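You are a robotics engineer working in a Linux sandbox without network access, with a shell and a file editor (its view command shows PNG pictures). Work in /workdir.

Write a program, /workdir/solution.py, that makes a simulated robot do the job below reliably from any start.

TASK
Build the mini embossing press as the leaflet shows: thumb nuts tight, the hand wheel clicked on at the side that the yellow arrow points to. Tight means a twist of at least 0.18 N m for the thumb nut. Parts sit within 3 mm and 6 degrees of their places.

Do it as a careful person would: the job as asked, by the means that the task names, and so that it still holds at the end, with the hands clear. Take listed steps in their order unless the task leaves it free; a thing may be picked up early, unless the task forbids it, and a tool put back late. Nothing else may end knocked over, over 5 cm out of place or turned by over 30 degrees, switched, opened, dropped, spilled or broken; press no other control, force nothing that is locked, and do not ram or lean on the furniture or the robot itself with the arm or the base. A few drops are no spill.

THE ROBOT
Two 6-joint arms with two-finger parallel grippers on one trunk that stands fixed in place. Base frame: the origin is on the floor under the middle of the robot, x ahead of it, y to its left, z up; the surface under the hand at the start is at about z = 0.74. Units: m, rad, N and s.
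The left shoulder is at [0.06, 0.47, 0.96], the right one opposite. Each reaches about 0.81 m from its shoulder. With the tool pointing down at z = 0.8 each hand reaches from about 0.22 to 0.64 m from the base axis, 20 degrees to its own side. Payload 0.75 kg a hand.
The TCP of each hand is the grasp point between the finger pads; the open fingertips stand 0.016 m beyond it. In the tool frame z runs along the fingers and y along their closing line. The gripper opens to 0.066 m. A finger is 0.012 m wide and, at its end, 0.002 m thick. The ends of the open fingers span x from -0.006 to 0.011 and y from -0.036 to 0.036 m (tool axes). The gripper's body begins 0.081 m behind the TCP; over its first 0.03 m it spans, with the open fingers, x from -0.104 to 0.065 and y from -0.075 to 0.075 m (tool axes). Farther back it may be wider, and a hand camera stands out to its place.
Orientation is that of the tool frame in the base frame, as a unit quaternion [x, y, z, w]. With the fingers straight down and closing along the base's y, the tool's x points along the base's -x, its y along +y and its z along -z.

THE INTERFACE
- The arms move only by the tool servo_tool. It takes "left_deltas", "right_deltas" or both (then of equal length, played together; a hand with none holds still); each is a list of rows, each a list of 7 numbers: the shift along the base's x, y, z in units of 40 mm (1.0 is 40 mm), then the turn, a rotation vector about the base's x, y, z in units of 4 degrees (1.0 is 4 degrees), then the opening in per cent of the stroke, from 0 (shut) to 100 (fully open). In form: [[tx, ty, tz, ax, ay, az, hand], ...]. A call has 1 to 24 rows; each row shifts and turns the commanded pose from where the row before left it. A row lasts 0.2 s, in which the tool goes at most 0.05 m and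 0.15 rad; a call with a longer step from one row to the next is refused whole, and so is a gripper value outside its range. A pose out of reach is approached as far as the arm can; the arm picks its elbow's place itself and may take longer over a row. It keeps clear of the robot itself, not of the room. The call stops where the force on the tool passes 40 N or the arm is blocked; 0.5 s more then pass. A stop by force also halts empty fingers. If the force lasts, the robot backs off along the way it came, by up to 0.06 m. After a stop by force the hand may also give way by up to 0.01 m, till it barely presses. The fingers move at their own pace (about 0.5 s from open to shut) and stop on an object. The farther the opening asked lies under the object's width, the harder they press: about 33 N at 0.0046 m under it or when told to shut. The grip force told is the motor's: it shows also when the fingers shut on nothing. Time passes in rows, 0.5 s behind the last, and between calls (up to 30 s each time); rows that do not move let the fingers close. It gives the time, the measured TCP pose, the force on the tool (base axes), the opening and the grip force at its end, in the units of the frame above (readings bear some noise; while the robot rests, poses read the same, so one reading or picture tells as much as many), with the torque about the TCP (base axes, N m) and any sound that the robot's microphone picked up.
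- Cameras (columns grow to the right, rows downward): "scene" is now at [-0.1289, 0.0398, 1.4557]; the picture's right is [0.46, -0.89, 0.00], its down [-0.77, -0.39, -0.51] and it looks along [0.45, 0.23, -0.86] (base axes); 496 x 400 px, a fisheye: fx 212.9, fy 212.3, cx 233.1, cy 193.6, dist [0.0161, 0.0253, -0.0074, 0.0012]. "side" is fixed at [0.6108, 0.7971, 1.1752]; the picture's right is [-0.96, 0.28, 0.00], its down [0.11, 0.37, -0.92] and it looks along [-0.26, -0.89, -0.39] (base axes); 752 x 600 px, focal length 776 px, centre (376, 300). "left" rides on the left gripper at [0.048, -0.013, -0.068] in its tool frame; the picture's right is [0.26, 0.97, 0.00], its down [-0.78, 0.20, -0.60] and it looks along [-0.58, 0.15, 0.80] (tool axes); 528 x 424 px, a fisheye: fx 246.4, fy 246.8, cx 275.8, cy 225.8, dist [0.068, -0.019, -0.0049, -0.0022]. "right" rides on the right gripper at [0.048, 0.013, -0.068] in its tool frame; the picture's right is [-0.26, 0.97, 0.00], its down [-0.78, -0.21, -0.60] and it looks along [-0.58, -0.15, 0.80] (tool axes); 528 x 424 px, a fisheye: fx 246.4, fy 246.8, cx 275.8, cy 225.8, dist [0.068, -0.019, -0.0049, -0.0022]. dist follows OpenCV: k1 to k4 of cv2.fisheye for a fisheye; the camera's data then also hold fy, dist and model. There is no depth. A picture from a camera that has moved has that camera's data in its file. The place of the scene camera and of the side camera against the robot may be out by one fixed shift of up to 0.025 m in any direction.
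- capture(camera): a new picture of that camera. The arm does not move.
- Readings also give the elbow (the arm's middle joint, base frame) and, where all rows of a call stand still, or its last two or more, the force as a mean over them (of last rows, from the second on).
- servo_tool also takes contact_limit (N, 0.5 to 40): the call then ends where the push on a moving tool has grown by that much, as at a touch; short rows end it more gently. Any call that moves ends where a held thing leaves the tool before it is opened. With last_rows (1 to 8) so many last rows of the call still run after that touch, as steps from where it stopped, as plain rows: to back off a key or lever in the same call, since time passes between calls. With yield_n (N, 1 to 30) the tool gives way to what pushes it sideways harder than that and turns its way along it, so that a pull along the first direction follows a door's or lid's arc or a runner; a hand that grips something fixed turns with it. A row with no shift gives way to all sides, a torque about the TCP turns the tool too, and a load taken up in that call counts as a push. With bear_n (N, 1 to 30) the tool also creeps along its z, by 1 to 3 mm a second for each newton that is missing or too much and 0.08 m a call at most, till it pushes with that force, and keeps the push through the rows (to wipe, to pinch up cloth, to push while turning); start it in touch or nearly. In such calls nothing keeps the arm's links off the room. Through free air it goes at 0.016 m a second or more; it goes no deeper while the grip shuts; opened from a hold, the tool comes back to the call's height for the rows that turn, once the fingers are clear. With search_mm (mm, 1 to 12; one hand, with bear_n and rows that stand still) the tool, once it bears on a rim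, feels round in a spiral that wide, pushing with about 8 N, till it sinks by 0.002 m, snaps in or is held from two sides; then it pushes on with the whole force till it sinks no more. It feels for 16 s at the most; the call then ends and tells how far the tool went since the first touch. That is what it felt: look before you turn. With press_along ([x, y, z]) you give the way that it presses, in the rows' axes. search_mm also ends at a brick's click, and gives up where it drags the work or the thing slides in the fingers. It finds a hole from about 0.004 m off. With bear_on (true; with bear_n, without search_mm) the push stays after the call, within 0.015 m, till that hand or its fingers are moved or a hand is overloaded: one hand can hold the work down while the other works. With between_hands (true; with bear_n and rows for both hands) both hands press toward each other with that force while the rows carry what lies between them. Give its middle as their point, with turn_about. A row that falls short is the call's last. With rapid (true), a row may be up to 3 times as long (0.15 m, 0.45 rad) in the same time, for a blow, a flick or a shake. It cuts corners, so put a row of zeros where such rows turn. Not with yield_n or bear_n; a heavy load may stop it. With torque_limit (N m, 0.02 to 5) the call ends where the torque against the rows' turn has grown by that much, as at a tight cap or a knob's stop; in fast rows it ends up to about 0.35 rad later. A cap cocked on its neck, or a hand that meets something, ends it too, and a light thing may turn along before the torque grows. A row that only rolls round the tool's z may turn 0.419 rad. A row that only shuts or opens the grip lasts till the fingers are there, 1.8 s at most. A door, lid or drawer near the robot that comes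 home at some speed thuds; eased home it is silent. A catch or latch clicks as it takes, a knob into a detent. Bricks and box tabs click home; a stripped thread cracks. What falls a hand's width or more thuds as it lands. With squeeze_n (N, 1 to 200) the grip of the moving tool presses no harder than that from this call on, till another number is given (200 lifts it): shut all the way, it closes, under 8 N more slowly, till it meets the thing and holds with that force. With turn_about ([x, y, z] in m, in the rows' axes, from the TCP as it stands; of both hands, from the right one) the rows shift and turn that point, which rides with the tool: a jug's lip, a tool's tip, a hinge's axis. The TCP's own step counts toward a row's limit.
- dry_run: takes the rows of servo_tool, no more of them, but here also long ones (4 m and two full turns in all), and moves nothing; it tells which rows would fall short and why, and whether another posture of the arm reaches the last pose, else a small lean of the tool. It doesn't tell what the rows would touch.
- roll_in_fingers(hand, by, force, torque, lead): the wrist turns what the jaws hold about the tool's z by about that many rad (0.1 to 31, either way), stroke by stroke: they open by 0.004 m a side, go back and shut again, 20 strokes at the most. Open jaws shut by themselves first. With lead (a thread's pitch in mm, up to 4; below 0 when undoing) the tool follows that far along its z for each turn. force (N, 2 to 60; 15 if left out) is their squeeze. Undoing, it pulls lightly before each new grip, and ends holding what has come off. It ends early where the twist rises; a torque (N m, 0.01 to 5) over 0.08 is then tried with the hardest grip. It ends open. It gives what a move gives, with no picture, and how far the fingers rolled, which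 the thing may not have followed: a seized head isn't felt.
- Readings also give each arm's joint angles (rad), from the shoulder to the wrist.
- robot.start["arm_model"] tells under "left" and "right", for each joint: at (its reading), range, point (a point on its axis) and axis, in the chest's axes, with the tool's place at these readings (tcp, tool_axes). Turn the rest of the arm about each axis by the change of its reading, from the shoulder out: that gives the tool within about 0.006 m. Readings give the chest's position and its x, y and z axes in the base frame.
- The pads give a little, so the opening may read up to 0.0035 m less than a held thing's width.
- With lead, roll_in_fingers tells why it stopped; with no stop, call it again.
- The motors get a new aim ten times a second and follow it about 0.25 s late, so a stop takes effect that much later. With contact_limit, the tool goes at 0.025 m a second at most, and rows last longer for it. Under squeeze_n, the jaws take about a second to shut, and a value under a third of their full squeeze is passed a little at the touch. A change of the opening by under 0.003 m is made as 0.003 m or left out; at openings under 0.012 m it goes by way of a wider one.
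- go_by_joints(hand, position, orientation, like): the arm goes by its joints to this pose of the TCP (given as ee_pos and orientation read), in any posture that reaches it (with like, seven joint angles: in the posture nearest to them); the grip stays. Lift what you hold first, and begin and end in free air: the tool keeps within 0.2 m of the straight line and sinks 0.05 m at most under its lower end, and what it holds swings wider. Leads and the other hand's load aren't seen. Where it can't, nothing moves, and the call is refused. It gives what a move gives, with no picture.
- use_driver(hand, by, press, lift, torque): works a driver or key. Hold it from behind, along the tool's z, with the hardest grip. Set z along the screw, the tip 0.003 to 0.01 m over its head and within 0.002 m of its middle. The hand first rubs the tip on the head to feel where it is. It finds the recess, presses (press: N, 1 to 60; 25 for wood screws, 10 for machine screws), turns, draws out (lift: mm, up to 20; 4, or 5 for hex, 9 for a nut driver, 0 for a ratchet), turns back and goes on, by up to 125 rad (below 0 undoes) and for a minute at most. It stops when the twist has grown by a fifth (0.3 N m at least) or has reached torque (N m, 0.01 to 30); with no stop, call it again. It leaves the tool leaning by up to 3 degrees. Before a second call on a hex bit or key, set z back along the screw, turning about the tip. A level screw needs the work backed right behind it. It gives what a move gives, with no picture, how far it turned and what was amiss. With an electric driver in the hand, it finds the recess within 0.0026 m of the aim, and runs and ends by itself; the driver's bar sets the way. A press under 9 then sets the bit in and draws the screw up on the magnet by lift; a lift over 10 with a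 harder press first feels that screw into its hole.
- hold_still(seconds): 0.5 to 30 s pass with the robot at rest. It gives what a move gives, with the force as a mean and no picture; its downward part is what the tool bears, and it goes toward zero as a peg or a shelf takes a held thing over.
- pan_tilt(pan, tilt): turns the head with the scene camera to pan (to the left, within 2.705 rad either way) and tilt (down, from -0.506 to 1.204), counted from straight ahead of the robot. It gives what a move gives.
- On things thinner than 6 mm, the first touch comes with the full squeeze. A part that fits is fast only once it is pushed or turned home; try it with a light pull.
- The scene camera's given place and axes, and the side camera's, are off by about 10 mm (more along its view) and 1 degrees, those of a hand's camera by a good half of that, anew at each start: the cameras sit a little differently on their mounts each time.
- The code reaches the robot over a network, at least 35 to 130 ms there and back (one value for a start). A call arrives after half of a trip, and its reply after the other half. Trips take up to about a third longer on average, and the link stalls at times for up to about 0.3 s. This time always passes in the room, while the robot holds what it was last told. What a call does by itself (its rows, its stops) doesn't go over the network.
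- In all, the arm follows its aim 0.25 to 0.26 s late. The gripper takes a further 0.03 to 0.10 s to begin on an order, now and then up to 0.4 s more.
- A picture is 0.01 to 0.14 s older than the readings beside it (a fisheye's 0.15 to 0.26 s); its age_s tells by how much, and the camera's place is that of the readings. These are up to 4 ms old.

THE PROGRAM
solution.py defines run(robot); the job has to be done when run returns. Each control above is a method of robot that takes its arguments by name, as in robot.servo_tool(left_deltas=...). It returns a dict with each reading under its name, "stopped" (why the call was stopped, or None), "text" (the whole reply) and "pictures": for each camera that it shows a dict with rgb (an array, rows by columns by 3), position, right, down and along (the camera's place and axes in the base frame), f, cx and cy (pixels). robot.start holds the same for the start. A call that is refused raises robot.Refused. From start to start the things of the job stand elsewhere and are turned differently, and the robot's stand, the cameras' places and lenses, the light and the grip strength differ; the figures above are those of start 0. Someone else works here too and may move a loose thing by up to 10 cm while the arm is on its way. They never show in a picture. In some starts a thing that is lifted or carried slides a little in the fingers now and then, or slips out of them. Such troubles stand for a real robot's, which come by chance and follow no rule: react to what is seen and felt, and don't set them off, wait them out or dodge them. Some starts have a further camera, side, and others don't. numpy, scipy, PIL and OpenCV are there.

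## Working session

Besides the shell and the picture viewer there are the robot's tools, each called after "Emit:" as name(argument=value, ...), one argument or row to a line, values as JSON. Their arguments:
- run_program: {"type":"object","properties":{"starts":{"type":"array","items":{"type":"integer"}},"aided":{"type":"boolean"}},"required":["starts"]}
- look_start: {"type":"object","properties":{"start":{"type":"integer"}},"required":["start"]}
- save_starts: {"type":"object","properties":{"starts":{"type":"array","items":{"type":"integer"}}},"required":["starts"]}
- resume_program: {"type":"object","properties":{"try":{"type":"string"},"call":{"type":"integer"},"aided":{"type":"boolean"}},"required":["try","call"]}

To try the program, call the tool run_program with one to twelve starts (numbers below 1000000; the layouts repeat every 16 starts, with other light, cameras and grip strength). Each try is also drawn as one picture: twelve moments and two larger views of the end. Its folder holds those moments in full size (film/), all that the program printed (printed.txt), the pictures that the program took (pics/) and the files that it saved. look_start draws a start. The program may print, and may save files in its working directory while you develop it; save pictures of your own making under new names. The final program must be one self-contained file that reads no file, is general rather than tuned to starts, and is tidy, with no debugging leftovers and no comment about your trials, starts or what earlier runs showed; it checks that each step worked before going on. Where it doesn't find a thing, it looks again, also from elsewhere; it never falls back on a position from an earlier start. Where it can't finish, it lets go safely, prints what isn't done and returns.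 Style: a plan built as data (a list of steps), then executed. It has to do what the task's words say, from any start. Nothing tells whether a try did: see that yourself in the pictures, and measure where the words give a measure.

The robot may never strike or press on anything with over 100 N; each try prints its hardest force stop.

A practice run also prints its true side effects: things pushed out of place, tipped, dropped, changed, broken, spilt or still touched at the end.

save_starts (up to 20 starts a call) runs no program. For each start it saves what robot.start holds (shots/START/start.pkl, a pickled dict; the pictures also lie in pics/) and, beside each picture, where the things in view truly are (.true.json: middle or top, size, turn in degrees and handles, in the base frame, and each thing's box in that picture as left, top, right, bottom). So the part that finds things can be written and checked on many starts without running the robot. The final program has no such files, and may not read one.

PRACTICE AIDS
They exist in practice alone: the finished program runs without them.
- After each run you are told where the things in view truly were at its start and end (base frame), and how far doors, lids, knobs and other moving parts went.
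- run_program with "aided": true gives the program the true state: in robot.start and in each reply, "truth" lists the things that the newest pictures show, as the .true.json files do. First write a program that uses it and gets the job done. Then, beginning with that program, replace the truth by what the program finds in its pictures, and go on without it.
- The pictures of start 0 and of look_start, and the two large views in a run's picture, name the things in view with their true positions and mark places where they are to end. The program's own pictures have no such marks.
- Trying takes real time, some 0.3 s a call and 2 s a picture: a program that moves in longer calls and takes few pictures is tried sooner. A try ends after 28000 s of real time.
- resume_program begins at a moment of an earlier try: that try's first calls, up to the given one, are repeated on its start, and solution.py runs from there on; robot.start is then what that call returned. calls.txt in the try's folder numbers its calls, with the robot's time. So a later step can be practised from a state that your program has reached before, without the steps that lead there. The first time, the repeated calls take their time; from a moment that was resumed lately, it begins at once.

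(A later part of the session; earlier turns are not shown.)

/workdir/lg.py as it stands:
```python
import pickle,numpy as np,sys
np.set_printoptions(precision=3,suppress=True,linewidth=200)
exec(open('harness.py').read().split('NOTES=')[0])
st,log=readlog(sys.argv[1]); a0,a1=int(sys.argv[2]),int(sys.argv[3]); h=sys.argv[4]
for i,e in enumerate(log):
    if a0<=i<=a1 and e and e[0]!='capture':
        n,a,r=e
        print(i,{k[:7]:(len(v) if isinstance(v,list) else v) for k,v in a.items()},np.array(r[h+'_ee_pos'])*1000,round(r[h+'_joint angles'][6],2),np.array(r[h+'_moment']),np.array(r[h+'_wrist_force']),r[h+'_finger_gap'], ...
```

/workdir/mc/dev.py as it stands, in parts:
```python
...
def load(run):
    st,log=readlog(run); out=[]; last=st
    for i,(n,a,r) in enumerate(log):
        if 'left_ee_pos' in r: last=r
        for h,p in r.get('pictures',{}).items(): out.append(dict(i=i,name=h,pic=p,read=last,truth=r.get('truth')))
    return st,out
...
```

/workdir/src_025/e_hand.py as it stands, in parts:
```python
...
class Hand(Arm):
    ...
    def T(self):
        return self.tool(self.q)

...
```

Emit:
run_program(
  starts=[96,98,99,100,101,103,104,106,108,109,110,111],
)

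```text
start 96: the program ran to its end; ended at 2153 s after 964 calls; force stops 0; side effects: none; picture: runs/026_start96/film.png
truly, at the start (base frame, m): side frame middle [0.535, 0.155, 0.788], turned -90.0 degrees; bearing block middle [0.461, 0.317, 0.761], turned 95.0 degrees; feed bed middle [0.622, 0.309, 0.764], turned 84.0 degrees; side frame middle [0.535, 0.213, 0.788], turned -90.0 degrees; bearing block middle [0.6, 0.108, 0.761], turned -11.0 degrees; feed bed middle [0.581, -0.26, 0.766], turned -155.0 degrees; rubber roller middle [0.349, 0.225, 0.765], turned 4.0 degrees; steel roller middle [0.349, -0.165, 0.765], turned 4.0 degrees; top bridge middle [0.551, -0.118, 0.774], turned -155.0 degrees; thumb nut middle [0.292, 0.07, 0.756], turned -156.0 degrees; thumb nut middle [0.306, -0.012, 0.756], turned -18.0 degrees; thumb nut middle [0.435, -0.095, 0.756], turned -90.0 degrees; thumb nut middle [0.443, -0.148, 0.756], turned -143.0 degrees; hand wheel middle [0.425, -0.239, 0.775], turned 15.0 degrees; grey project board middle [0.45, 0.03, 0.753], turned -90.0 degrees; press base middle [0.485, 0.03, 0.805], turned -90.0 degrees
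truly, at the end (base frame, m): side frame middle [0.383, 0.053, 0.804], turned -91.0 degrees; bearing block middle [0.382, -0.044, 0.803], turned -91.0 degrees; feed bed middle [0.334, 0.006, 0.782], turned 89.0 degrees; side frame middle [0.382, -0.044, 0.804], turned -91.0 degrees; bearing block middle [0.383, 0.054, 0.803], turned 89.0 degrees; feed bed middle [0.432, 0.005, 0.782], turned -91.0 degrees; rubber roller middle [0.383, 0.004, 0.785], turned 26.0 degrees; steel roller middle [0.383, -0.004, 0.822], turned -1.0 degrees; top bridge middle [0.383, 0.005, 0.851], turned -90.0 degrees; thumb nut middle [0.357, 0.053, 0.86], turned -36.0 degrees; thumb nut middle [0.356, -0.043, 0.86], turned -132.0 degrees; thumb nut middle [0.411, 0.053, 0.86], turned -4.0 degrees; thumb nut middle [0.41, -0.043, 0.86], turned -148.0 degrees; hand wheel middle [0.382, -0.072, 0.822], turned 161.0 degrees; press base middle [0.383, 0.005, 0.805], turned -91.0 degrees
all done

start 98: the program ran to its end; ended at 1946 s after 873 calls; force stops 0; side effects: none; picture: runs/026_start98/film.png
truly, at the start (base frame, m): side frame middle [0.585, 0.055, 0.788], turned -90.0 degrees; bearing block middle [0.472, 0.208, 0.761], turned 120.0 degrees; feed bed middle [0.606, 0.208, 0.766], turned -113.0 degrees; side frame middle [0.585, 0.113, 0.788], turned -90.0 degrees; bearing block middle [0.375, -0.035, 0.761], turned -78.0 degrees; feed bed middle [0.552, -0.38, 0.766], turned 6.0 degrees; rubber roller middle [0.399, 0.125, 0.765], turned 4.0 degrees; steel roller middle [0.399, -0.266, 0.765], turned 4.0 degrees; top bridge middle [0.611, -0.285, 0.771], turned -1.0 degrees; thumb nut middle [0.42, 0.04, 0.756], turned 0.0 degrees; thumb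 nut middle [0.39, -0.105, 0.756], turned -90.0 degrees; thumb nut middle [0.506, -0.243, 0.756], turned -23.0 degrees; thumb nut middle [0.454, -0.263, 0.756], turned -170.0 degrees; hand wheel middle [0.475, -0.339, 0.775], turned 14.0 degrees; grey project board middle [0.5, -0.07, 0.753], turned -90.0 degrees; press base middle [0.535, -0.07, 0.805], turned -90.0 degrees
truly, at the end (base frame, m): side frame middle [0.43, -0.062, 0.804], turned -88.0 degrees; bearing block middle [0.429, -0.062, 0.803], turned 92.0 degrees; feed bed middle [0.382, -0.112, 0.782], turned -89.0 degrees; side frame middle [0.433, -0.159, 0.804], turned -88.0 degrees; bearing block middle [0.432, -0.16, 0.803], turned -88.0 degrees; feed bed middle [0.48, -0.11, 0.782], turned 92.0 degrees; rubber roller middle [0.432, -0.111, 0.785], turned -178.0 degrees; steel roller middle [0.432, -0.12, 0.822], turned 5.0 degrees; top bridge middle [0.431, -0.11, 0.851], turned -88.0 degrees; thumb nut middle [0.457, -0.062, 0.86], turned 179.0 degrees; thumb nut middle [0.403, -0.064, 0.86], turned -30.0 degrees; thumb nut middle [0.406, -0.16, 0.86], turned -173.0 degrees; thumb nut middle [0.46, -0.158, 0.86], turned -24.0 degrees; hand wheel middle [0.434, -0.187, 0.822], turned -179.0 degrees; press base middle [0.432, -0.111, 0.805], turned -88.0 degrees; grey project board middle [0.499, -0.07, 0.753], turned -90.0 degrees
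all done

start 99: the program ran to its end; ended at 2255 s after 964 calls; force stops 0; side effects: none; picture: runs/026_start99/film.png
truly, at the start (base frame, m): side frame middle [0.535, 0.055, 0.788], turned -90.0 degrees; bearing block middle [0.632, -0.043, 0.75], turned 67.0 degrees; feed bed middle [0.456, 0.249, 0.766], turned -84.0 degrees; side frame middle [0.535, 0.113, 0.788], turned -90.0 degrees; bearing block middle [0.593, 0.283, 0.75], turned -20.0 degrees; feed bed middle [0.589, -0.451, 0.757], turned -51.0 degrees; rubber roller middle [0.349, 0.125, 0.765], turned 4.0 degrees; steel roller middle [0.349, -0.266, 0.765], turned 4.0 degrees; top bridge middle [0.535, -0.23, 0.774], turned -90.0 degrees; thumb nut middle [0.307, -0.006, 0.756], turned 42.0 degrees; thumb nut middle [0.298, -0.086, 0.756], turned -45.0 degrees; thumb nut middle [0.465, -0.203, 0.756], turned 59.0 degrees; thumb nut middle [0.403, -0.238, 0.756], turned 115.0 degrees; hand wheel middle [0.425, -0.339, 0.775], turned 14.0 degrees; grey project board middle [0.45, -0.07, 0.753], turned -90.0 degrees; press base middle [0.485, -0.07, 0.805], turned -90.0 degrees
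truly, at the end (base frame, m): side frame middle [0.381, -0.128, 0.804], turned 91.0 degrees; bearing block middle [0.378, -0.03, 0.803], turned -88.0 degrees; feed bed middle [0.331, -0.08, 0.782], turned 91.0 degrees; side frame middle [0.379, -0.031, 0.804], turned -89.0 degrees; bearing block middle [0.381, -0.128, 0.803], turned 91.0 degrees; feed bed middle [0.429, -0.078, 0.782], turned 91.0 degrees; rubber roller middle [0.38, -0.078, 0.785], turned 1.0 degrees; steel roller middle [0.38, -0.089, 0.822], turned 5.0 degrees; top bridge middle [0.38, -0.08, 0.851], turned -89.0 degrees; thumb nut middle [0.355, -0.128, 0.86], turned 122.0 degrees; thumb nut middle [0.406, -0.031, 0.86], turned 73.0 degrees; thumb nut middle [0.409, -0.127, 0.86], turned -109.0 degrees; thumb nut middle [0.352, -0.032, 0.86], turned -122.0 degrees; hand wheel middle [0.382, -0.156, 0.822], turned -180.0 degrees; press base middle [0.38, -0.079, 0.805], turned -89.0 degrees; grey project board middle [0.449, -0.07, 0.753], turned -90.0 degrees
all done

start 100: the program ran to its end; ended at 2088 s after 907 calls; force stops 0; side effects: none; picture: runs/026_start100/film.png
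truly, at the start (base frame, m): side frame middle [0.535, 0.155, 0.788], turned -90.0 degrees; feed bed middle [0.492, 0.348, 0.766], turned 113.0 degrees; side frame middle [0.535, 0.213, 0.788], turned -90.0 degrees; bearing block middle [0.596, 0.27, 0.761], turned -42.0 degrees; feed bed middle [0.55, -0.29, 0.766], turned 94.0 degrees; rubber roller middle [0.349, 0.225, 0.765], turned 4.0 degrees; steel roller middle [0.349, -0.166, 0.765], turned 4.0 degrees; top bridge middle [0.577, -0.159, 0.771], turned -115.0 degrees; thumb nut middle [0.314, 0.11, 0.756], turned -54.0 degrees; thumb nut middle [0.294, 0.048, 0.756], turned 34.0 degrees; thumb nut middle [0.435, -0.095, 0.756], turned -90.0 degrees; thumb nut middle [0.412, -0.182, 0.756], turned 38.0 degrees; hand wheel middle [0.425, -0.239, 0.775], turned 15.0 degrees; grey project board middle [0.45, 0.03, 0.753], turned -90.0 degrees; press base middle [0.485, 0.03, 0.805], turned -90.0 degrees; press leaflet middle [0.809, 0.076, 0.873], turned -80.0 degrees
truly, at the end (base frame, m): side frame middle [0.404, -0.041, 0.804], turned -90.0 degrees; feed bed middle [0.452, 0.008, 0.782], turned -90.0 degrees; side frame middle [0.403, 0.056, 0.804], turned -90.0 degrees; bearing block middle [0.404, -0.042, 0.803], turned -89.0 degrees; feed bed middle [0.355, 0.006, 0.782], turned 90.0 degrees; rubber roller middle [0.403, 0.009, 0.785], turned 1.0 degrees; steel roller middle [0.403, -0.002, 0.822], turned 0.0 degrees; top bridge middle [0.404, 0.008, 0.851], turned -90.0 degrees; thumb nut middle [0.376, 0.055, 0.86], turned -133.0 degrees; thumb nut middle [0.431, -0.041, 0.86], turned 57.0 degrees; thumb nut middle [0.43, 0.055, 0.86], turned -151.0 degrees; thumb nut middle [0.377, -0.041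, 0.86], turned -44.0 degrees; hand wheel middle [0.403, -0.069, 0.822], turned 1.0 degrees; press base middle [0.404, 0.007, 0.805], turned -90.0 degrees; grey project board middle [0.449, 0.03, 0.753], turned -90.0 degrees
all done

start 101: the program ran to its end; ended at 2114 s after 952 calls; force stops 0; side effects: none; picture: runs/026_start101/film.png
truly, at the start (base frame, m): side frame middle [0.585, 0.205, 0.788], turned -90.0 degrees; bearing block middle [0.513, 0.437, 0.752], turned 97.0 degrees; feed bed middle [0.604, 0.321, 0.766], turned 96.0 degrees; side frame middle [0.585, 0.263, 0.788], turned -90.0 degrees; bearing block middle [0.456, 0.341, 0.761], turned 75.0 degrees; feed bed middle [0.622, -0.22, 0.766], turned 25.0 degrees; rubber roller middle [0.399, 0.275, 0.765], turned 4.0 degrees; steel roller middle [0.399, -0.115, 0.765], turned 4.0 degrees; top bridge middle [0.585, -0.08, 0.774], turned -90.0 degrees; thumb nut middle [0.36, 0.134, 0.756], turned -157.0 degrees; thumb nut middle [0.366, 0.019, 0.756], turned 170.0 degrees; thumb nut middle [0.493, -0.029, 0.756], turned -104.0 degrees; thumb nut middle [0.479, -0.137, 0.756], turned 2.0 degrees; hand wheel middle [0.475, -0.189, 0.775], turned 15.0 degrees; grey project board middle [0.5, 0.08, 0.753], turned -90.0 degrees; press base middle [0.535, 0.08, 0.805], turned -90.0 degrees
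truly, at the end (base frame, m): side frame middle [0.432, 0.166, 0.804], turned -90.0 degrees; bearing block middle [0.433, 0.167, 0.803], turned 90.0 degrees; feed bed middle [0.481, 0.117, 0.782], turned -90.0 degrees; side frame middle [0.432, 0.069, 0.804], turned -90.0 degrees; bearing block middle [0.432, 0.069, 0.803], turned -90.0 degrees; feed bed middle [0.383, 0.119, 0.782], turned 90.0 degrees; rubber roller middle [0.432, 0.118, 0.785], turned 179.0 degrees; steel roller middle [0.432, 0.109, 0.822], turned -1.0 degrees; top bridge middle [0.432, 0.118, 0.851], turned -90.0 degrees; thumb nut middle [0.459, 0.069, 0.86], turned 57.0 degrees; thumb nut middle [0.405, 0.07, 0.86], turned 93.0 degrees; thumb nut middle [0.459, 0.165, 0.86], turned 70.0 degrees; thumb nut middle [0.405, 0.166, 0.86], turned -4.0 degrees; hand wheel middle [0.431, 0.041, 0.822], turned -1.0 degrees; press base middle [0.432, 0.118, 0.805], turned -90.0 degrees; grey project board middle [0.499, 0.081, 0.753], turned -90.0 degrees
all done

start 103: the program ran to its end; ended at 2188 s after 969 calls; force stops 0; side effects: none; picture: runs/026_start103/film.png
truly, at the start (base frame, m): side frame middle [0.535, 0.155, 0.788], turned -90.0 degrees; bearing block middle [0.512, 0.292, 0.761], turned -71.0 degrees; feed bed middle [0.572, 0.3, 0.766], turned -82.0 degrees; side frame middle [0.535, 0.213, 0.788], turned -90.0 degrees; bearing block middle [0.527, 0.39, 0.75], turned 4.0 degrees; feed bed middle [0.515, -0.284, 0.766], turned 85.0 degrees; rubber roller middle [0.349, 0.225, 0.765], turned 4.0 degrees; steel roller middle [0.349, -0.166, 0.765], turned 4.0 degrees; top bridge middle [0.603, -0.156, 0.769], turned -93.0 degrees; thumb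 nut middle [0.304, 0.015, 0.756], turned -112.0 degrees; thumb nut middle [0.33, -0.056, 0.756], turned 32.0 degrees; thumb nut middle [0.435, -0.095, 0.756], turned -90.0 degrees; thumb nut middle [0.414, -0.145, 0.756], turned -14.0 degrees; hand wheel middle [0.425, -0.239, 0.775], turned 15.0 degrees; grey project board middle [0.45, 0.03, 0.753], turned -90.0 degrees; press base middle [0.485, 0.03, 0.805], turned -90.0 degrees
truly, at the end (base frame, m): side frame middle [0.373, 0.055, 0.804], turned -89.0 degrees; bearing block middle [0.375, -0.042, 0.803], turned 91.0 degrees; feed bed middle [0.423, 0.008, 0.782], turned -89.0 degrees; side frame middle [0.375, -0.042, 0.804], turned -89.0 degrees; bearing block middle [0.373, 0.056, 0.803], turned -89.0 degrees; feed bed middle [0.325, 0.006, 0.782], turned 91.0 degrees; rubber roller middle [0.374, 0.007, 0.785], turned 2.0 degrees; steel roller middle [0.374, -0.003, 0.822], turned 1.0 degrees; top bridge middle [0.375, 0.006, 0.851], turned -89.0 degrees; thumb nut middle [0.346, 0.054, 0.86], turned -156.0 degrees; thumb nut middle [0.402, -0.041, 0.86], turned -87.0 degrees; thumb nut middle [0.4, 0.055, 0.86], turned -2.0 degrees; thumb nut middle [0.348, -0.042, 0.86], turned -127.0 degrees; hand wheel middle [0.375, -0.07, 0.822], turned 3.0 degrees; press base middle [0.374, 0.007, 0.805], turned -89.0 degrees; grey project board middle [0.45, 0.03, 0.753], turned -90.0 degrees
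all done

start 104: the program ran to its end; ended at 1802 s after 806 calls; force stops 0; side effects: none; picture: runs/026_start104/film.png
truly, at the start (base frame, m): side frame middle [0.485, 0.055, 0.788], turned -90.0 degrees; bearing block middle [0.39, 0.285, 0.752], turned -97.0 degrees; feed bed middle [0.434, 0.179, 0.766], turned 163.0 degrees; side frame middle [0.485, 0.113, 0.788], turned -90.0 degrees; bearing block middle [0.266, 0.02, 0.761], turned 175.0 degrees; feed bed middle [0.385, -0.454, 0.757], turned 120.0 degrees; rubber roller middle [0.299, 0.125, 0.765], turned 4.0 degrees; steel roller middle [0.299, -0.265, 0.765], turned 4.0 degrees; top bridge middle [0.545, -0.353, 0.767], turned 179.0 degrees; thumb nut middle [0.309, 0.036, 0.756], turned -112.0 degrees; thumb nut middle [0.264, -0.146, 0.756], turned -128.0 degrees; thumb nut middle [0.462, -0.228, 0.756], turned -118.0 degrees; thumb nut middle [0.385, -0.255, 0.756], turned -90.0 degrees; hand wheel middle [0.375, -0.339, 0.775], turned 14.0 degrees; press base middle [0.435, -0.07, 0.805], turned -90.0 degrees; grey project board middle [0.4, -0.07, 0.753], turned -90.0 degrees
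truly, at the end (base frame, m): side frame middle [0.379, -0.142, 0.804], turned -93.0 degrees; bearing block middle [0.384, -0.045, 0.803], turned -93.0 degrees; feed bed middle [0.333, -0.091, 0.782], turned -93.0 degrees; side frame middle [0.384, -0.045, 0.804], turned -93.0 degrees; bearing block middle [0.379, -0.143, 0.803], turned -93.0 degrees; feed bed middle [0.43, -0.097, 0.782], turned 87.0 degrees; rubber roller middle [0.382, -0.094, 0.785], turned -2.0 degrees; steel roller middle [0.381, -0.103, 0.822], turned -2.0 degrees; top bridge middle [0.382, -0.094, 0.851], turned 87.0 degrees; thumb nut middle [0.353, -0.14, 0.86], turned -138.0 degrees; thumb nut middle [0.412, -0.047, 0.86], turned 179.0 degrees; thumb nut middle [0.407, -0.143, 0.86], turned 147.0 degrees; thumb nut middle [0.358, -0.044, 0.86], turned 160.0 degrees; hand wheel middle [0.378, -0.17, 0.822], turned -3.0 degrees; press base middle [0.382, -0.094, 0.805], turned -93.0 degrees; grey project board middle [0.399, -0.07, 0.753], turned -90.0 degrees
all done

start 106: the program ran to its end; ended at 1994 s after 928 calls; force stops 0; side effects: none; picture: runs/026_start106/film.png
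truly, at the start (base frame, m): side frame middle [0.485, 0.155, 0.788], turned -90.0 degrees; bearing block middle [0.373, 0.271, 0.761], turned 150.0 degrees; feed bed middle [0.567, 0.332, 0.765], turned 130.0 degrees; side frame middle [0.485, 0.213, 0.788], turned -90.0 degrees; bearing block middle [0.556, 0.18, 0.761], turned -151.0 degrees; feed bed middle [0.468, -0.306, 0.765], turned -116.0 degrees; rubber roller middle [0.299, 0.225, 0.765], turned 4.0 degrees; steel roller middle [0.299, -0.165, 0.765], turned 4.0 degrees; top bridge middle [0.529, -0.109, 0.772], turned -160.0 degrees; thumb nut middle [0.272, 0.012, 0.756], turned 41.0 degrees; thumb nut middle [0.264, -0.054, 0.756], turned 9.0 degrees; thumb nut middle [0.373, -0.071, 0.756], turned -147.0 degrees; thumb nut middle [0.347, -0.155, 0.756], turned -113.0 degrees; hand wheel middle [0.375, -0.239, 0.775], turned 15.0 degrees; press base middle [0.435, 0.03, 0.805], turned -90.0 degrees; grey project board middle [0.4, 0.03, 0.753], turned -90.0 degrees
truly, at the end (base frame, m): side frame middle [0.356, 0.102, 0.804], turned -94.0 degrees; bearing block middle [0.349, 0.004, 0.803], turned 85.0 degrees; feed bed middle [0.402, 0.049, 0.782], turned 86.0 degrees; side frame middle [0.349, 0.005, 0.804], turned -94.0 degrees; bearing block middle [0.356, 0.102, 0.803], turned -95.0 degrees; feed bed middle [0.303, 0.057, 0.782], turned 85.0 degrees; rubber roller middle [0.353, 0.054, 0.785], turned 176.0 degrees; steel roller middle [0.352, 0.044, 0.822], turned -5.0 degrees; top bridge middle [0.353, 0.054, 0.851], turned -94.0 degrees; thumb nut middle [0.322, 0.007, 0.86], turned 52.0 degrees; thumb nut middle [0.376, 0.003, 0.86], turned -18.0 degrees; thumb nut middle [0.383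, 0.099, 0.86], turned 133.0 degrees; thumb nut middle [0.33, 0.103, 0.86], turned 106.0 degrees; hand wheel middle [0.346, -0.023, 0.822], turned 173.0 degrees; press base middle [0.353, 0.053, 0.805], turned -95.0 degrees; grey project board middle [0.4, 0.031, 0.753], turned -90.0 degrees
all done

start 108: the program ran to its end; ended at 2073 s after 930 calls; force stops 0; side effects: none; picture: runs/026_start108/film.png
truly, at the start (base frame, m): side frame middle [0.535, 0.155, 0.788], turned -90.0 degrees; bearing block middle [0.389, 0.324, 0.761], turned 110.0 degrees; feed bed middle [0.458, 0.338, 0.766], turned -19.0 degrees; side frame middle [0.535, 0.213, 0.788], turned -90.0 degrees; bearing block middle [0.296, 0.247, 0.761], turned -46.0 degrees; feed bed middle [0.403, -0.359, 0.757], turned 51.0 degrees; rubber roller middle [0.349, 0.225, 0.765], turned 4.0 degrees; steel roller middle [0.349, -0.166, 0.765], turned 4.0 degrees; top bridge middle [0.535, -0.13, 0.774], turned -90.0 degrees; thumb nut middle [0.334, 0.1, 0.756], turned 83.0 degrees; thumb nut middle [0.355, -0.071, 0.756], turned -104.0 degrees; thumb nut middle [0.435, -0.095, 0.756], turned -90.0 degrees; thumb nut middle [0.465, -0.159, 0.756], turned 120.0 degrees; hand wheel middle [0.425, -0.239, 0.775], turned 14.0 degrees; grey project board middle [0.45, 0.03, 0.753], turned -90.0 degrees; press base middle [0.485, 0.03, 0.805], turned -90.0 degrees
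truly, at the end (base frame, m): side frame middle [0.372, 0.059, 0.804], turned -92.0 degrees; bearing block middle [0.371, 0.059, 0.803], turned -92.0 degrees; feed bed middle [0.419, 0.009, 0.782], turned 88.0 degrees; side frame middle [0.369, -0.038, 0.804], turned -92.0 degrees; bearing block middle [0.369, -0.039, 0.803], turned 88.0 degrees; feed bed middle [0.321, 0.012, 0.782], turned -92.0 degrees; rubber roller middle [0.37, 0.01, 0.785], turned 1.0 degrees; steel roller middle [0.37, 0.001, 0.822], turned -2.0 degrees; top bridge middle [0.37, 0.01, 0.851], turned -92.0 degrees; thumb nut middle [0.345, 0.059, 0.86], turned 120.0 degrees; thumb nut middle [0.396, -0.038, 0.86], turned -44.0 degrees; thumb nut middle [0.342, -0.037, 0.86], turned 159.0 degrees; thumb nut middle [0.399, 0.057, 0.86], turned 121.0 degrees; hand wheel middle [0.368, -0.066, 0.822], turned 178.0 degrees; press base middle [0.37, 0.01, 0.805], turned -92.0 degrees; grey project board middle [0.449, 0.03, 0.753], turned -90.0 degrees
all done

start 109: the program ran to its end; ended at 1981 s after 898 calls; force stops 0; side effects: none; picture: runs/026_start109/film.png
truly, at the start (base frame, m): side frame middle [0.535, 0.055, 0.788], turned -90.0 degrees; bearing block middle [0.426, 0.192, 0.761], turned -166.0 degrees; feed bed middle [0.527, 0.243, 0.766], turned 22.0 degrees; side frame middle [0.535, 0.113, 0.788], turned -90.0 degrees; bearing block middle [0.342, -0.049, 0.761], turned -74.0 degrees; feed bed middle [0.464, -0.435, 0.757], turned -80.0 degrees; rubber roller middle [0.349, 0.125, 0.765], turned 4.0 degrees; steel roller middle [0.349, -0.266, 0.765], turned 4.0 degrees; top bridge middle [0.573, -0.22, 0.774], turned 124.0 degrees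; thumb nut middle [0.292, 0.042, 0.756], turned 172.0 degrees; thumb nut middle [0.297, -0.115, 0.756], turned 87.0 degrees; thumb nut middle [0.458, -0.213, 0.756], turned 107.0 degrees; thumb nut middle [0.435, -0.255, 0.756], turned -90.0 degrees; hand wheel middle [0.425, -0.339, 0.775], turned 14.0 degrees; grey project board middle [0.45, -0.07, 0.753], turned -90.0 degrees; press base middle [0.485, -0.07, 0.805], turned -90.0 degrees
truly, at the end (base frame, m): side frame middle [0.379, -0.127, 0.804], turned 90.0 degrees; bearing block middle [0.379, -0.029, 0.803], turned 90.0 degrees; feed bed middle [0.33, -0.078, 0.782], turned 90.0 degrees; side frame middle [0.379, -0.03, 0.804], turned -90.0 degrees; bearing block middle [0.378, -0.128, 0.803], turned -90.0 degrees; feed bed middle [0.428, -0.079, 0.782], turned -90.0 degrees; rubber roller middle [0.379, -0.078, 0.785], turned 0.0 degrees; steel roller middle [0.379, -0.088, 0.822], turned 159.0 degrees; top bridge middle [0.379, -0.078, 0.851], turned 90.0 degrees; thumb nut middle [0.352, -0.03, 0.86], turned -78.0 degrees; thumb nut middle [0.406, -0.031, 0.86], turned -84.0 degrees; thumb nut middle [0.352, -0.126, 0.86], turned 105.0 degrees; thumb nut middle [0.406, -0.127, 0.86], turned 161.0 degrees; hand wheel middle [0.378, -0.155, 0.822], turned 176.0 degrees; press base middle [0.379, -0.079, 0.805], turned -90.0 degrees; grey project board middle [0.449, -0.069, 0.753], turned -90.0 degrees
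all done

start 110: the program ran to its end; ended at 1909 s after 871 calls; force stops 0; side effects: none; picture: runs/026_start110/film.png
truly, at the start (base frame, m): side frame middle [0.535, 0.205, 0.788], turned -90.0 degrees; bearing block middle [0.579, 0.299, 0.761], turned 92.0 degrees; feed bed middle [0.595, 0.396, 0.766], turned 34.0 degrees; side frame middle [0.535, 0.263, 0.788], turned -90.0 degrees; bearing block middle [0.603, 0.009, 0.761], turned 37.0 degrees; feed bed middle [0.444, -0.265, 0.764], turned -40.0 degrees; rubber roller middle [0.349, 0.275, 0.765], turned 4.0 degrees; steel roller middle [0.349, -0.116, 0.765], turned 4.0 degrees; top bridge middle [0.56, -0.09, 0.774], turned 152.0 degrees; thumb nut middle [0.33, 0.085, 0.756], turned -4.0 degrees; thumb nut middle [0.34, 0.045, 0.756], turned -90.0 degrees; thumb nut middle [0.435, -0.045, 0.756], turned -90.0 degrees; thumb nut middle [0.458, -0.13, 0.756], turned 77.0 degrees; hand wheel middle [0.425, -0.189, 0.775], turned 15.0 degrees; grey project board middle [0.45, 0.08, 0.753], turned -90.0 degrees; press base middle [0.485, 0.08, 0.805], turned -90.0 degrees
truly, at the end (base frame, m): side frame middle [0.377, 0.143, 0.804], turned -89.0 degrees; bearing block middle [0.378, 0.045, 0.803], turned 91.0 degrees; feed bed middle [0.426, 0.095, 0.782], turned -89.0 degrees; side frame middle [0.379, 0.045, 0.804], turned -89.0 degrees; bearing block middle [0.376, 0.143, 0.803], turned 91.0 degrees; feed bed middle [0.329, 0.093, 0.782], turned 91.0 degrees; rubber roller middle [0.378, 0.094, 0.785], turned -179.0 degrees; steel roller middle [0.378, 0.085, 0.822], turned 1.0 degrees; top bridge middle [0.377, 0.095, 0.851], turned 91.0 degrees; thumb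 nut middle [0.352, 0.045, 0.86], turned 148.0 degrees; thumb nut middle [0.406, 0.047, 0.86], turned -74.0 degrees; thumb nut middle [0.404, 0.143, 0.86], turned 78.0 degrees; thumb nut middle [0.35, 0.141, 0.86], turned 98.0 degrees; hand wheel middle [0.38, 0.018, 0.822], turned -179.0 degrees; press base middle [0.378, 0.094, 0.805], turned -89.0 degrees; grey project board middle [0.448, 0.08, 0.753], turned -90.0 degrees
all done

start 111: the program ran to its end; ended at 2223 s after 1025 calls; force stops 0; side effects: none; picture: runs/026_start111/film.png
truly, at the start (base frame, m): side frame middle [0.535, 0.005, 0.788], turned -90.0 degrees; bearing block middle [0.416, 0.175, 0.761], turned 20.0 degrees; feed bed middle [0.514, 0.125, 0.766], turned 29.0 degrees; side frame middle [0.535, 0.063, 0.788], turned -90.0 degrees; bearing block middle [0.41, -0.239, 0.761], turned 174.0 degrees; feed bed middle [0.483, -0.478, 0.763], turned -133.0 degrees; rubber roller middle [0.349, 0.075, 0.765], turned 4.0 degrees; steel roller middle [0.349, -0.315, 0.765], turned 4.0 degrees; top bridge middle [0.608, -0.281, 0.767], turned -116.0 degrees; thumb nut middle [0.319, -0.101, 0.756], turned -123.0 degrees; thumb nut middle [0.276, -0.153, 0.752], turned -89.0 degrees; thumb nut middle [0.451, -0.264, 0.756], turned 88.0 degrees; thumb nut middle [0.455, -0.329, 0.756], turned -49.0 degrees; hand wheel middle [0.425, -0.389, 0.775], turned 14.0 degrees; press base middle [0.485, -0.12, 0.805], turned -90.0 degrees; grey project board middle [0.45, -0.12, 0.753], turned -90.0 degrees
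truly, at the end (base frame, m): side frame middle [0.453, -0.177, 0.804], turned -87.0 degrees; bearing block middle [0.448, -0.08, 0.803], turned -87.0 degrees; feed bed middle [0.401, -0.131, 0.782], turned 93.0 degrees; side frame middle [0.448, -0.08, 0.804], turned 93.0 degrees; bearing block middle [0.452, -0.178, 0.803], turned 93.0 degrees; feed bed middle [0.499, -0.126, 0.782], turned 93.0 degrees; rubber roller middle [0.45, -0.13, 0.785], turned -177.0 degrees; steel roller middle [0.451, -0.138, 0.822], turned -177.0 degrees; top bridge middle [0.45, -0.128, 0.851], turned -87.0 degrees; thumb nut middle [0.48, -0.175, 0.86], turned -81.0 degrees; thumb nut middle [0.475, -0.08, 0.86], turned -34.0 degrees; thumb nut middle [0.421, -0.082, 0.86], turned -135.0 degrees; thumb nut middle [0.426, -0.178, 0.86], turned 1.0 degrees; hand wheel middle [0.455, -0.205, 0.822], turned 4.0 degrees; press base middle [0.45, -0.129, 0.805], turned -87.0 degrees; grey project board middle [0.45, -0.12, 0.753], turned -90.0 degrees
all done
```

```bash
cd /workdir; for r in runs/026_*; do echo "== $r wrung: $(grep wrung $r/notes.txt | awk '{printf $2" "}') sounds: $(grep SOUND $r/notes.txt | cut -c10-70 | tr '\n' ';')"; grep TROUBLE $r/notes.txt | cut -c1-75; grep "review" $r/notes.txt | awk '$4>$3+0.1' ; done; cat > t95.py <<'E'
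import sys,glob
from PIL import Image
runs=sorted(glob.glob(f'/workdir/runs/{sys.argv[1]}_*'))
im=Image.open(runs[0]+'/film.png'); print(im.size, sorted(glob.glob(runs[0]+'/film/*')))
E
python t95.py 026
```

```text
== runs/026_start100 wrung: 0.319 0.327 0.308 0.318  sounds: 898 snap;
== runs/026_start101 wrung: 0.312 0.309 0.315 0.307  sounds: 943 snap;
TROUBLE no way to bring the bed to its place 246      raise Trouble("no way
TROUBLE the block is not where it should be 368  "solution.py", line 1937, 
TROUBLE the block is not where it should be 368  "solution.py", line 1937, in take     self.pinch(hop)     ~~~~~~~~~~^^^^^   File "solution.py", line 1926, in pinch     self.locate_resting([self.snap(hand)], part, doubt)     ~~~~~~~~~~~~~~~~~~~^^^^^^^^^^^^^^^^^^^^^^^^^^^^^^^^   File "solution.py", line 1902, in locate_resting     self.review(thing, views, self.locate(views, thing, ring(1.5 * doubt)))                               ~~~~~~~~~~~^^^^^^^^^^^^^^^^^^^^^^^^^^^^^^^^^   File "solution.py", line 1897, in locate     raise Trouble("the " + thing.kind + " is not where it should be") <run_path>.Trouble: the block is not where it should be 
== runs/026_start103 wrung: 0.308 0.305 0.332 0.303  sounds: 959 snap;
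TROUBLE the nut is not where it should be 72 le "solution.py", line 1937, i
TROUBLE the nut is not where it should be 72 le "solution.py", line 1937, in take     self.pinch(hop)     ~~~~~~~~~~^^^^^   File "solution.py", line 1926, in pinch     self.locate_resting([self.snap(hand)], part, doubt)     ~~~~~~~~~~~~~~~~~~~^^^^^^^^^^^^^^^^^^^^^^^^^^^^^^^^   File "solution.py", line 1902, in locate_resting     self.review(thing, views, self.locate(views, thing, ring(1.5 * doubt)))                               ~~~~~~~~~~~^^^^^^^^^^^^^^^^^^^^^^^^^^^^^^^^^   File "solution.py", line 1897, in locate     raise Trouble("the " + thing.kind + " is not where it should be") <run_path>.Trouble: the nut is not where it should be 
== runs/026_start104 wrung: 0.32 0.303 0.309 0.312  sounds: 797 snap;
== runs/026_start106 wrung: 0.31 0.353 0.306 0.332  sounds: 919 snap;
TROUBLE stopped in row 6 (left hand): the held thing left the tool; the com
== runs/026_start108 wrung: 0.309 0.321 0.321 0.305  sounds: 921 snap;
== runs/026_start109 wrung: 0.313 0.317 0.326 0.305  sounds: 889 snap;
TROUBLE the block is not where it should be 76  "solution.py", line 1937, i
TROUBLE the block is not where it should be 76  "solution.py", line 1937, in take     self.pinch(hop)     ~~~~~~~~~~^^^^^   File "solution.py", line 1926, in pinch     self.locate_resting([self.snap(hand)], part, doubt)     ~~~~~~~~~~~~~~~~~~~^^^^^^^^^^^^^^^^^^^^^^^^^^^^^^^^   File "solution.py", line 1902, in locate_resting     self.review(thing, views, self.locate(views, thing, ring(1.5 * doubt)))                               ~~~~~~~~~~~^^^^^^^^^^^^^^^^^^^^^^^^^^^^^^^^^   File "solution.py", line 1897, in locate     raise Trouble("the " + thing.kind + " is not where it should be") <run_path>.Trouble: the block is not where it should be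 
== runs/026_start110 wrung: 0.307 0.311 0.328 0.326  sounds: 861 snap;
== runs/026_start111 wrung: 0.318 0.321 0.301 0.331  sounds: 1016 snap;
TROUBLE the nut is not where it should be 506 le "solution.py", line 1937, 
TROUBLE the nut is not where it should be 802      self.set_down(hops[0])  
TROUBLE the nut is not where it should be 506 le "solution.py", line 1937, in take     self.pinch(hop)     ~~~~~~~~~~^^^^^   File "solution.py", line 1926, in pinch     self.locate_resting([self.snap(hand)], part, doubt)     ~~~~~~~~~~~~~~~~~~~^^^^^^^^^^^^^^^^^^^^^^^^^^^^^^^^   File "solution.py", line 1902, in locate_resting     self.review(thing, views, self.locate(views, thing, ring(1.5 * doubt)))                               ~~~~~~~~~~~^^^^^^^^^^^^^^^^^^^^^^^^^^^^^^^^^   File "solution.py", line 1897, in locate     raise Trouble("the " + thing.kind + " is not where it should be") <run_path>.Trouble: the nut is not where it should be 
TROUBLE the nut is not where it should be 802      self.set_down(hops[0])     ~~~~~~~~~~~~~^^^^^^^^^   File "solution.py", line 1962, in set_down     self.locate_resting([self.snap(hand)], part, 4 * MM)     ~~~~~~~~~~~~~~~~~~~^^^^^^^^^^^^^^^^^^^^^^^^^^^^^^^^^   File "solution.py", line 1902, in locate_resting     self.review(thing, views, self.locate(views, thing, ring(1.5 * doubt)))                               ~~~~~~~~~~~^^^^^^^^^^^^^^^^^^^^^^^^^^^^^^^^^   File "solution.py", line 1897, in locate     raise Trouble("the " + thing.kind + " is not where it should be") <run_path>.Trouble: the nut is not where it should be 
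== runs/026_start96 wrung: 0.313 0.312 0.308 0.304  sounds: 955 snap;
== runs/026_start98 wrung: 0.311 0.304 0.304 0.325  sounds: 864 snap;
== runs/026_start99 wrung: 0.311 0.308 0.305 0.323  sounds: 955 snap;
(1280, 1000) ['/workdir/runs/026_start100/film/00_0s.png', '/workdir/runs/026_start100/film/01_55s.png', '/workdir/runs/026_start100/film/02_107s.png', '/workdir/runs/026_start100/film/03_219s.png', '/workdir/runs/026_start100/film/04_340s.png', '/workdir/runs/026_start100/film/05_473s.png', '/workdir/runs/026_start100/film/06_731s.png', '/workdir/runs/026_start100/film/07_955s.png', '/workdir/runs/026_start100/film/08_1186s.png', '/workdir/runs/026_start100/film/09_1468s.png', '/workdir/runs/026_start100/film/10_1720s.png', '/workdir/runs/026_start100/film/11_2088s.png']
```

View /workdir/runs/026_start103/film.png

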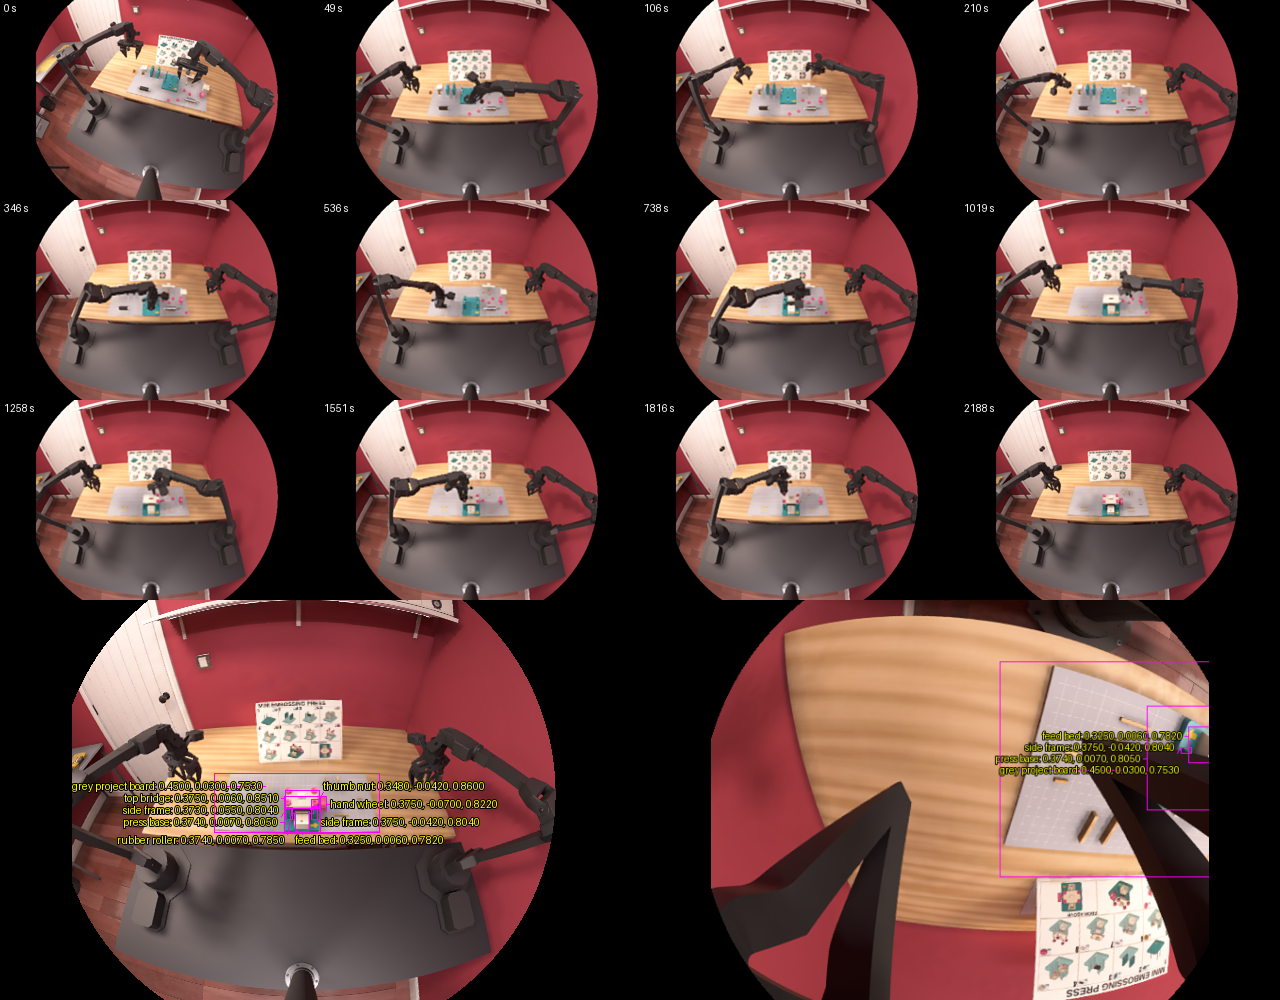

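```bash
cd /workdir; grep -n -B4 -A8 "TROUBLE no way" runs/026_start101/notes.txt | cut -c1-170; echo; grep -n -B8 -A8 "TROUBLE stopped" runs/026_start106/notes.txt | cut -c1-400; echo; grep -n -B14 -A10 "should be 802" runs/026_start111/notes.txt | cut -c1-170; grep -h "MARK 1 " runs/026_*/notes.txt; python - <<'E'
import pickle, numpy as np
np.set_printoptions(precision=0,suppress=True)
for s in pickle.load(open(f'/workdir/runs/026_start101/states.pkl','rb')):
    if s[0] in (1,5,6,7): print(s[0],s[1],[(T[:3,3]*1e3,T[:3,2].round(2).tolist()) for kk,T,c in s[3]['things'] if kk=='bed'])
E
```

```text
144-  measure 1 0.84 [0.84 0.93] [0.95 0.23 1.71] [-0.1   0.5   0.17] [1.01 0.22 1.22]
145-  seated [-0.07 -0.04  0.55] [-0.08  0.43  0.13]
146-MARK 6 246 519.9 cpu 73 04:00 261
147-STEP bed (-49, 0, 0) [] 14.0 520 246
148:TROUBLE no way to bring the bed to its place 246      raise Trouble("no way to bring the " + step.kind + " to its place") <run_path>.Trouble: no way to bring the bed 
149-  review block 0.04 0.06
150-  lacking {'block': 1}
151-  lacking {} 14
152-STEP bed (-49, 0, 0) ['right30', 'left24'] 2.93 586 278
153-  locate bed 0.91 0.91 [-0.3   0.32  0.2 ] [ 0.61 -0.91  0.03] False
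154-   trim [-0.76 -0.49 -0.34] [-0.01  0.19 -0.42]
155-  locate bed 0.89 0.89 [ 0.05 -0.11 -0.43] [ 0.18 -0.12 -0.03] False
156-   trim [0.3  1.11 0.32] [ 0.27 -0.05  0.05]

123-STEP bed (49, 0, 0) ['left6'] 0.31 454 212
124-  locate bed 0.96 0.96 [-0.19  0.13  1.23] [-0.43  0.51 -0.17] False
125-   trim [-4.07  0.33 -0.3 ] [0.1  0.26 0.31]
126-   trim [-0.09  0.42  0.48] [ 0.04 -0.97  0.2 ]
127-  locate bed 0.95 0.95 [ 0.05 -0.1   0.03] [ 0.03  0.1  -0.06] False
128-   trim [-0.1  -0.77 -0.14] [-0.24 -0.05 -0.08]
129-  gap 50.5 52.0
130-   STOPPED 222 stopped in row 6 (left hand): the held thing left the tool; the commanded pose is now the measured one
131:TROUBLE stopped in row 6 (left hand): the held thing left the tool; the commanded pose is now the measured one 222 ^^^^^^^^^^^^^^^^^^^^^^^^^   File "solution.py", line 1308, in slide     self.follow(hand, hand.line(hand.T, T, speed))     ~~~~~~~~~~~^^^^^^^^^^^^^^^^^^^^^^^^^^^^^^^^^^^   File "solution.py", line 1304, in follow     self.lead(hand, path, still)     ~~~~~~~~~^^^^^^^^^^^^^^^^^^^   
132-  lacking {}
133-  lacking {} 14
134-STEP bed (49, 0, 0) ['left6'] 0.3 534 255
135-  locate bed 0.96 0.96 [-0.22  0.46  0.62] [ 0.1   1.04 -0.26] False
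136-   trim [1.15 0.32 0.99] [-0.44  0.04  0.17]
137-  locate bed 0.96 0.96 [-0.14 -0.29  0.1 ] [-0.05  0.23  0.02] False
138-   trim [ 0.   -1.7  -1.75] [ 0.05 -0.   -0.17]
139-   trim [ 0.48 -1.03  1.  ] [ 0.27  0.17 -0.02]

484-  review nut 0.72 0.72
485-STEP nut (27, 48, 95.5) ['left42', 'right0'] 3.12 1694 784
486-  locate nut 0.47 0.16 [-0.06 -1.1  -0.71] [ 0.62 -0.59  2.52] True
487-  review nut 0.47 0.44
488-   trim [ 0.66 -1.15 -0.02] [ 0.04 -0.15  0.13]
489-  locate nut 0.51 0.5 [-0.13  0.7   0.37] [ 0.98 -0.43 -0.88] True
490-  review nut 0.51 0.52
491-   trim [-0.45 -0.18 -1.04] [-0.16  0.26 -0.12]
492-  gap 24.0 25.6
493-  locate nut 0.72 0.19 [0.57 1.32 1.51] [-2.03  1.08 -0.  ] True
494-  locate nut 0.66 0.17 [-0.56 -0.79 -1.67] [-2.59  0.95  0.  ] True
495-   trim [1.65 1.22 0.26] [0.11 0.11 0.23]
496-   trim [-0.57 -0.25  0.94] [-0.    0.29  0.18]
497-  locate nut 0.45 0.13 [0. 0. 0.] [0. 0. 0.] True
498:TROUBLE the nut is not where it should be 802      self.set_down(hops[0])     ~~~~~~~~~~~~~^^^^^^^^^   File "solution.py", line 1962, in set_down     self.locate_rest
499-  review nut 0.58 0.56
500-  lacking {}
501-  lacking {} 14
502-STEP nut (27, 48, 95.5) ['right0'] 1.31 1801 834
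503-  locate nut 0.47 0.14 [-0.63  1.02 -1.43] [ 4.96  2.35 -0.43] True
504-  review nut 0.47 0.45
505-   trim [ 2.26 -1.45 -0.2 ] [-0.17 -0.13  0.13]
506-   trim [-1.02 -0.05 -0.36] [-0.23  0.18  0.13]
507-  locate nut 0.81 0.81 [ 0.26 -0.24  1.73] [ 2.45  0.74 -0.05] False
508-   trim [ 1.7   0.17 -0.74] [-0.06  0.03 -0.05]
MARK 1 49 111.9 cpu 50 03:45 232
MARK 1 51 123.6 cpu 51 03:45 250
MARK 1 49 113.4 cpu 55 03:46 261
MARK 1 49 122.0 cpu 52 03:44 259
MARK 1 50 121.8 cpu 53 03:45 247
MARK 1 49 117.6 cpu 57 03:45 261
MARK 1 52 129.6 cpu 51 03:45 269
MARK 1 47 110.8 cpu 47 03:46 253
MARK 1 65 156.7 cpu 61 03:46 289
MARK 1 64 171.6 cpu 82 03:47 303
MARK 1 53 133.7 cpu 48 03:45 261
MARK 1 48 116.1 cpu 50 03:46 278
1 51 [(array([ 629., -215.,  749.]), [-0.01, 0.01, 1.0]), (array([607., 327., 750.]), [-0.01, -0.01, 1.0])]
5 217 [(array([ 629., -215.,  749.]), [-0.01, 0.01, 1.0]), (array([607., 327., 750.]), [-0.01, -0.01, 1.0])]
6 246 [(array([ 629., -215.,  749.]), [-0.01, 0.01, 1.0]), (array([491., 117., 768.]), [-0.0, 0.0, 1.0])]
7 322 [(array([391., 119., 766.]), [0.0, 0.0, 1.0]), (array([489., 117., 766.]), [0.0, 0.0, 1.0])]
```

```bash
cd /workdir; export OMP_NUM_THREADS=1; cat pv.py; python lg.py 026_start111 783 803 left | cut -c1-150; grep -h "locate nut" runs/026_start111/notes.txt | awk '{printf $3" "}'; echo; for r in runs/02[56]_*; do echo $r $(grep -h "locate" $r/notes.txt | awk '$3<0.6{printf $2":"$3" "}') $(grep -h "measure" $r/notes.txt | awk '$3<0.55{printf "m:"$3" "}'); done
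```

```text
# pv.py run i j k ... : montage of the pictures of these calls
import pickle,sys,numpy as np,cv2
from PIL import Image
exec(open('harness.py').read().split('NOTES=')[0])
st,log=readlog(sys.argv[1]); ims=[]
for i in map(int,sys.argv[2:]):
    while log[i][0]!='capture': i+=1
    p=list(log[i][2]['pictures'].values())[0]; im=np.ascontiguousarray(np.array(p['rgb'],np.uint8)[::-1,::-1]); cv2.putText(im,f"{i} {log[i][1]['camera']}",(3,16),0,0.55,(255,255,0),1,cv2.LINE_AA); ims.append(cv2.resize(im,(528,424)))
cols=min(len(ims),3 if len(ims)!=4 else 2); W=np.zeros((424*((len(ims)+cols-1)//cols),528*cols,3),np.uint8)
for n,im in enumerate(ims): W[n//cols*424:n//cols*424+424,n%cols*528:n%cols*528+528]=im
Image.fromarray(W).save('v/a.png')
784 {'right_d': 17} [ 328.5  381.4 1001.4] -0.13 [-0.03 -0.02 -0.01] [ 0.2  0.2 -0.5] 0.066 0.0 1713.0
785 {'left_de': 24} [341.7  28.6 805.2] -2.13 [ 0.    0.14 -0.19] [-5.5  5.2  3.1] 0.042 0.0 1718.4
787 {'left_de': 5} [334.7  18.2 799.5] -2.13 [-0.01  0.14 -0.2 ] [0.7 1.  1.7] 0.042 0.0 1720.3
789 {'left_de': 6} [324.9  -3.5 779.3] -2.1 [ 0.    0.11 -0.21] [-4.1  4.7  3.9] 0.042 0.0 1722.5
790 {'left_de': 2, 'squeeze': 200} [325.6  -5.  778.6] -2.1 [ 0.02 -0.1   0.11] [-4.2  3.8  2.5] 0.024 33.3 1723.6
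791 {'left_de': 6} [324.3  -4.4 811. ] -2.02 [-0.02 -0.17  0.22] [ 5.2 -5.4 -6.1] 0.024 32.8 1725.4
793 {'left_de': 24} [324.3  -2.3 796.2] 0.57 [-0.06  0.13 -0.04] [ 4.1 -4.4 -5.6] 0.024 33.1 1731.1
794 {'left_de': 8} [323.8  -2.4 794.2] 1.12 [-0.09  0.24 -0.11] [ 4.4 -4.  -5.9] 0.024 33.4 1733.2
796 {'left_de': 5} [321.3  -4.4 773. ] 1.16 [-0.07  0.18 -0.08] [-4.4  5.9  4.1] 0.024 33.1 1735.1
797 {'left_de': 6} [323.5  -2.9 772.3] 1.16 [ 0.05 -0.11  0.19] [-4.  4.  2.] 0.024 33.0 1736.8
798 {'left_de': 6} [324.8  -3.9 770.2] 1.15 [ 0.03  0.13 -0.22] [-1.9  2.7  3.2] 0.024 33.1 1738.5
799 {'left_de': 5, 'squeeze': 200} [324.8  -3.5 769.8] 1.15 [ 0.09 -0.17  0.04] [ 1.7 -2.  -2.4] 0.0329 0.2 1740.1
800 {'left_de': 7} [335.4  25.3 805.6] 1.18 [ 0.01 -0.11  0.23] [ 5.3 -5.9 -6.7] 0.0329 0.0 1742.0
802 {'left_de': 3} [335.6  25.3 806. ] 1.18 [ 0.05  0.01 -0.09] [-0.3  1.2 -0.4] 0.0329 0.1 1743.5
803 {'right_d': 3} [335.7  25.1 806.4] 1.17 [ 0.    0.15 -0.14] [ 1.4 -0.8 -0.4] 0.0329 0.2 1744.6
0.45 0.9 0.9 0.79 0.77 0.65 0.83 0.77 0.74 0.92 0.91 0.74 0.76 0.92 0.85 0.87 0.75 0.76 0.73 0.74 0.75 0.76 0.72 0.47 0.51 0.72 0.66 0.45 0.47 0.81 0.73 0.74 
runs/025_start81 block:0.45
runs/025_start82 frame:0.55
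runs/025_start83
runs/025_start84
runs/025_start86
runs/025_start87
runs/025_start88 steel:0.47 steel:0.48
runs/025_start89
runs/025_start90
runs/025_start91
runs/025_start92 bed:0.45
runs/025_start94
runs/026_start100
runs/026_start101 block:0.45
runs/026_start103 nut:0.45
runs/026_start104
runs/026_start106
runs/026_start108 m:0.53
runs/026_start109 block:0.45
runs/026_start110 m:0.52
runs/026_start111 nut:0.45 nut:0.47 nut:0.51 nut:0.45 nut:0.47
runs/026_start96 m:0.47
runs/026_start98
runs/026_start99
```

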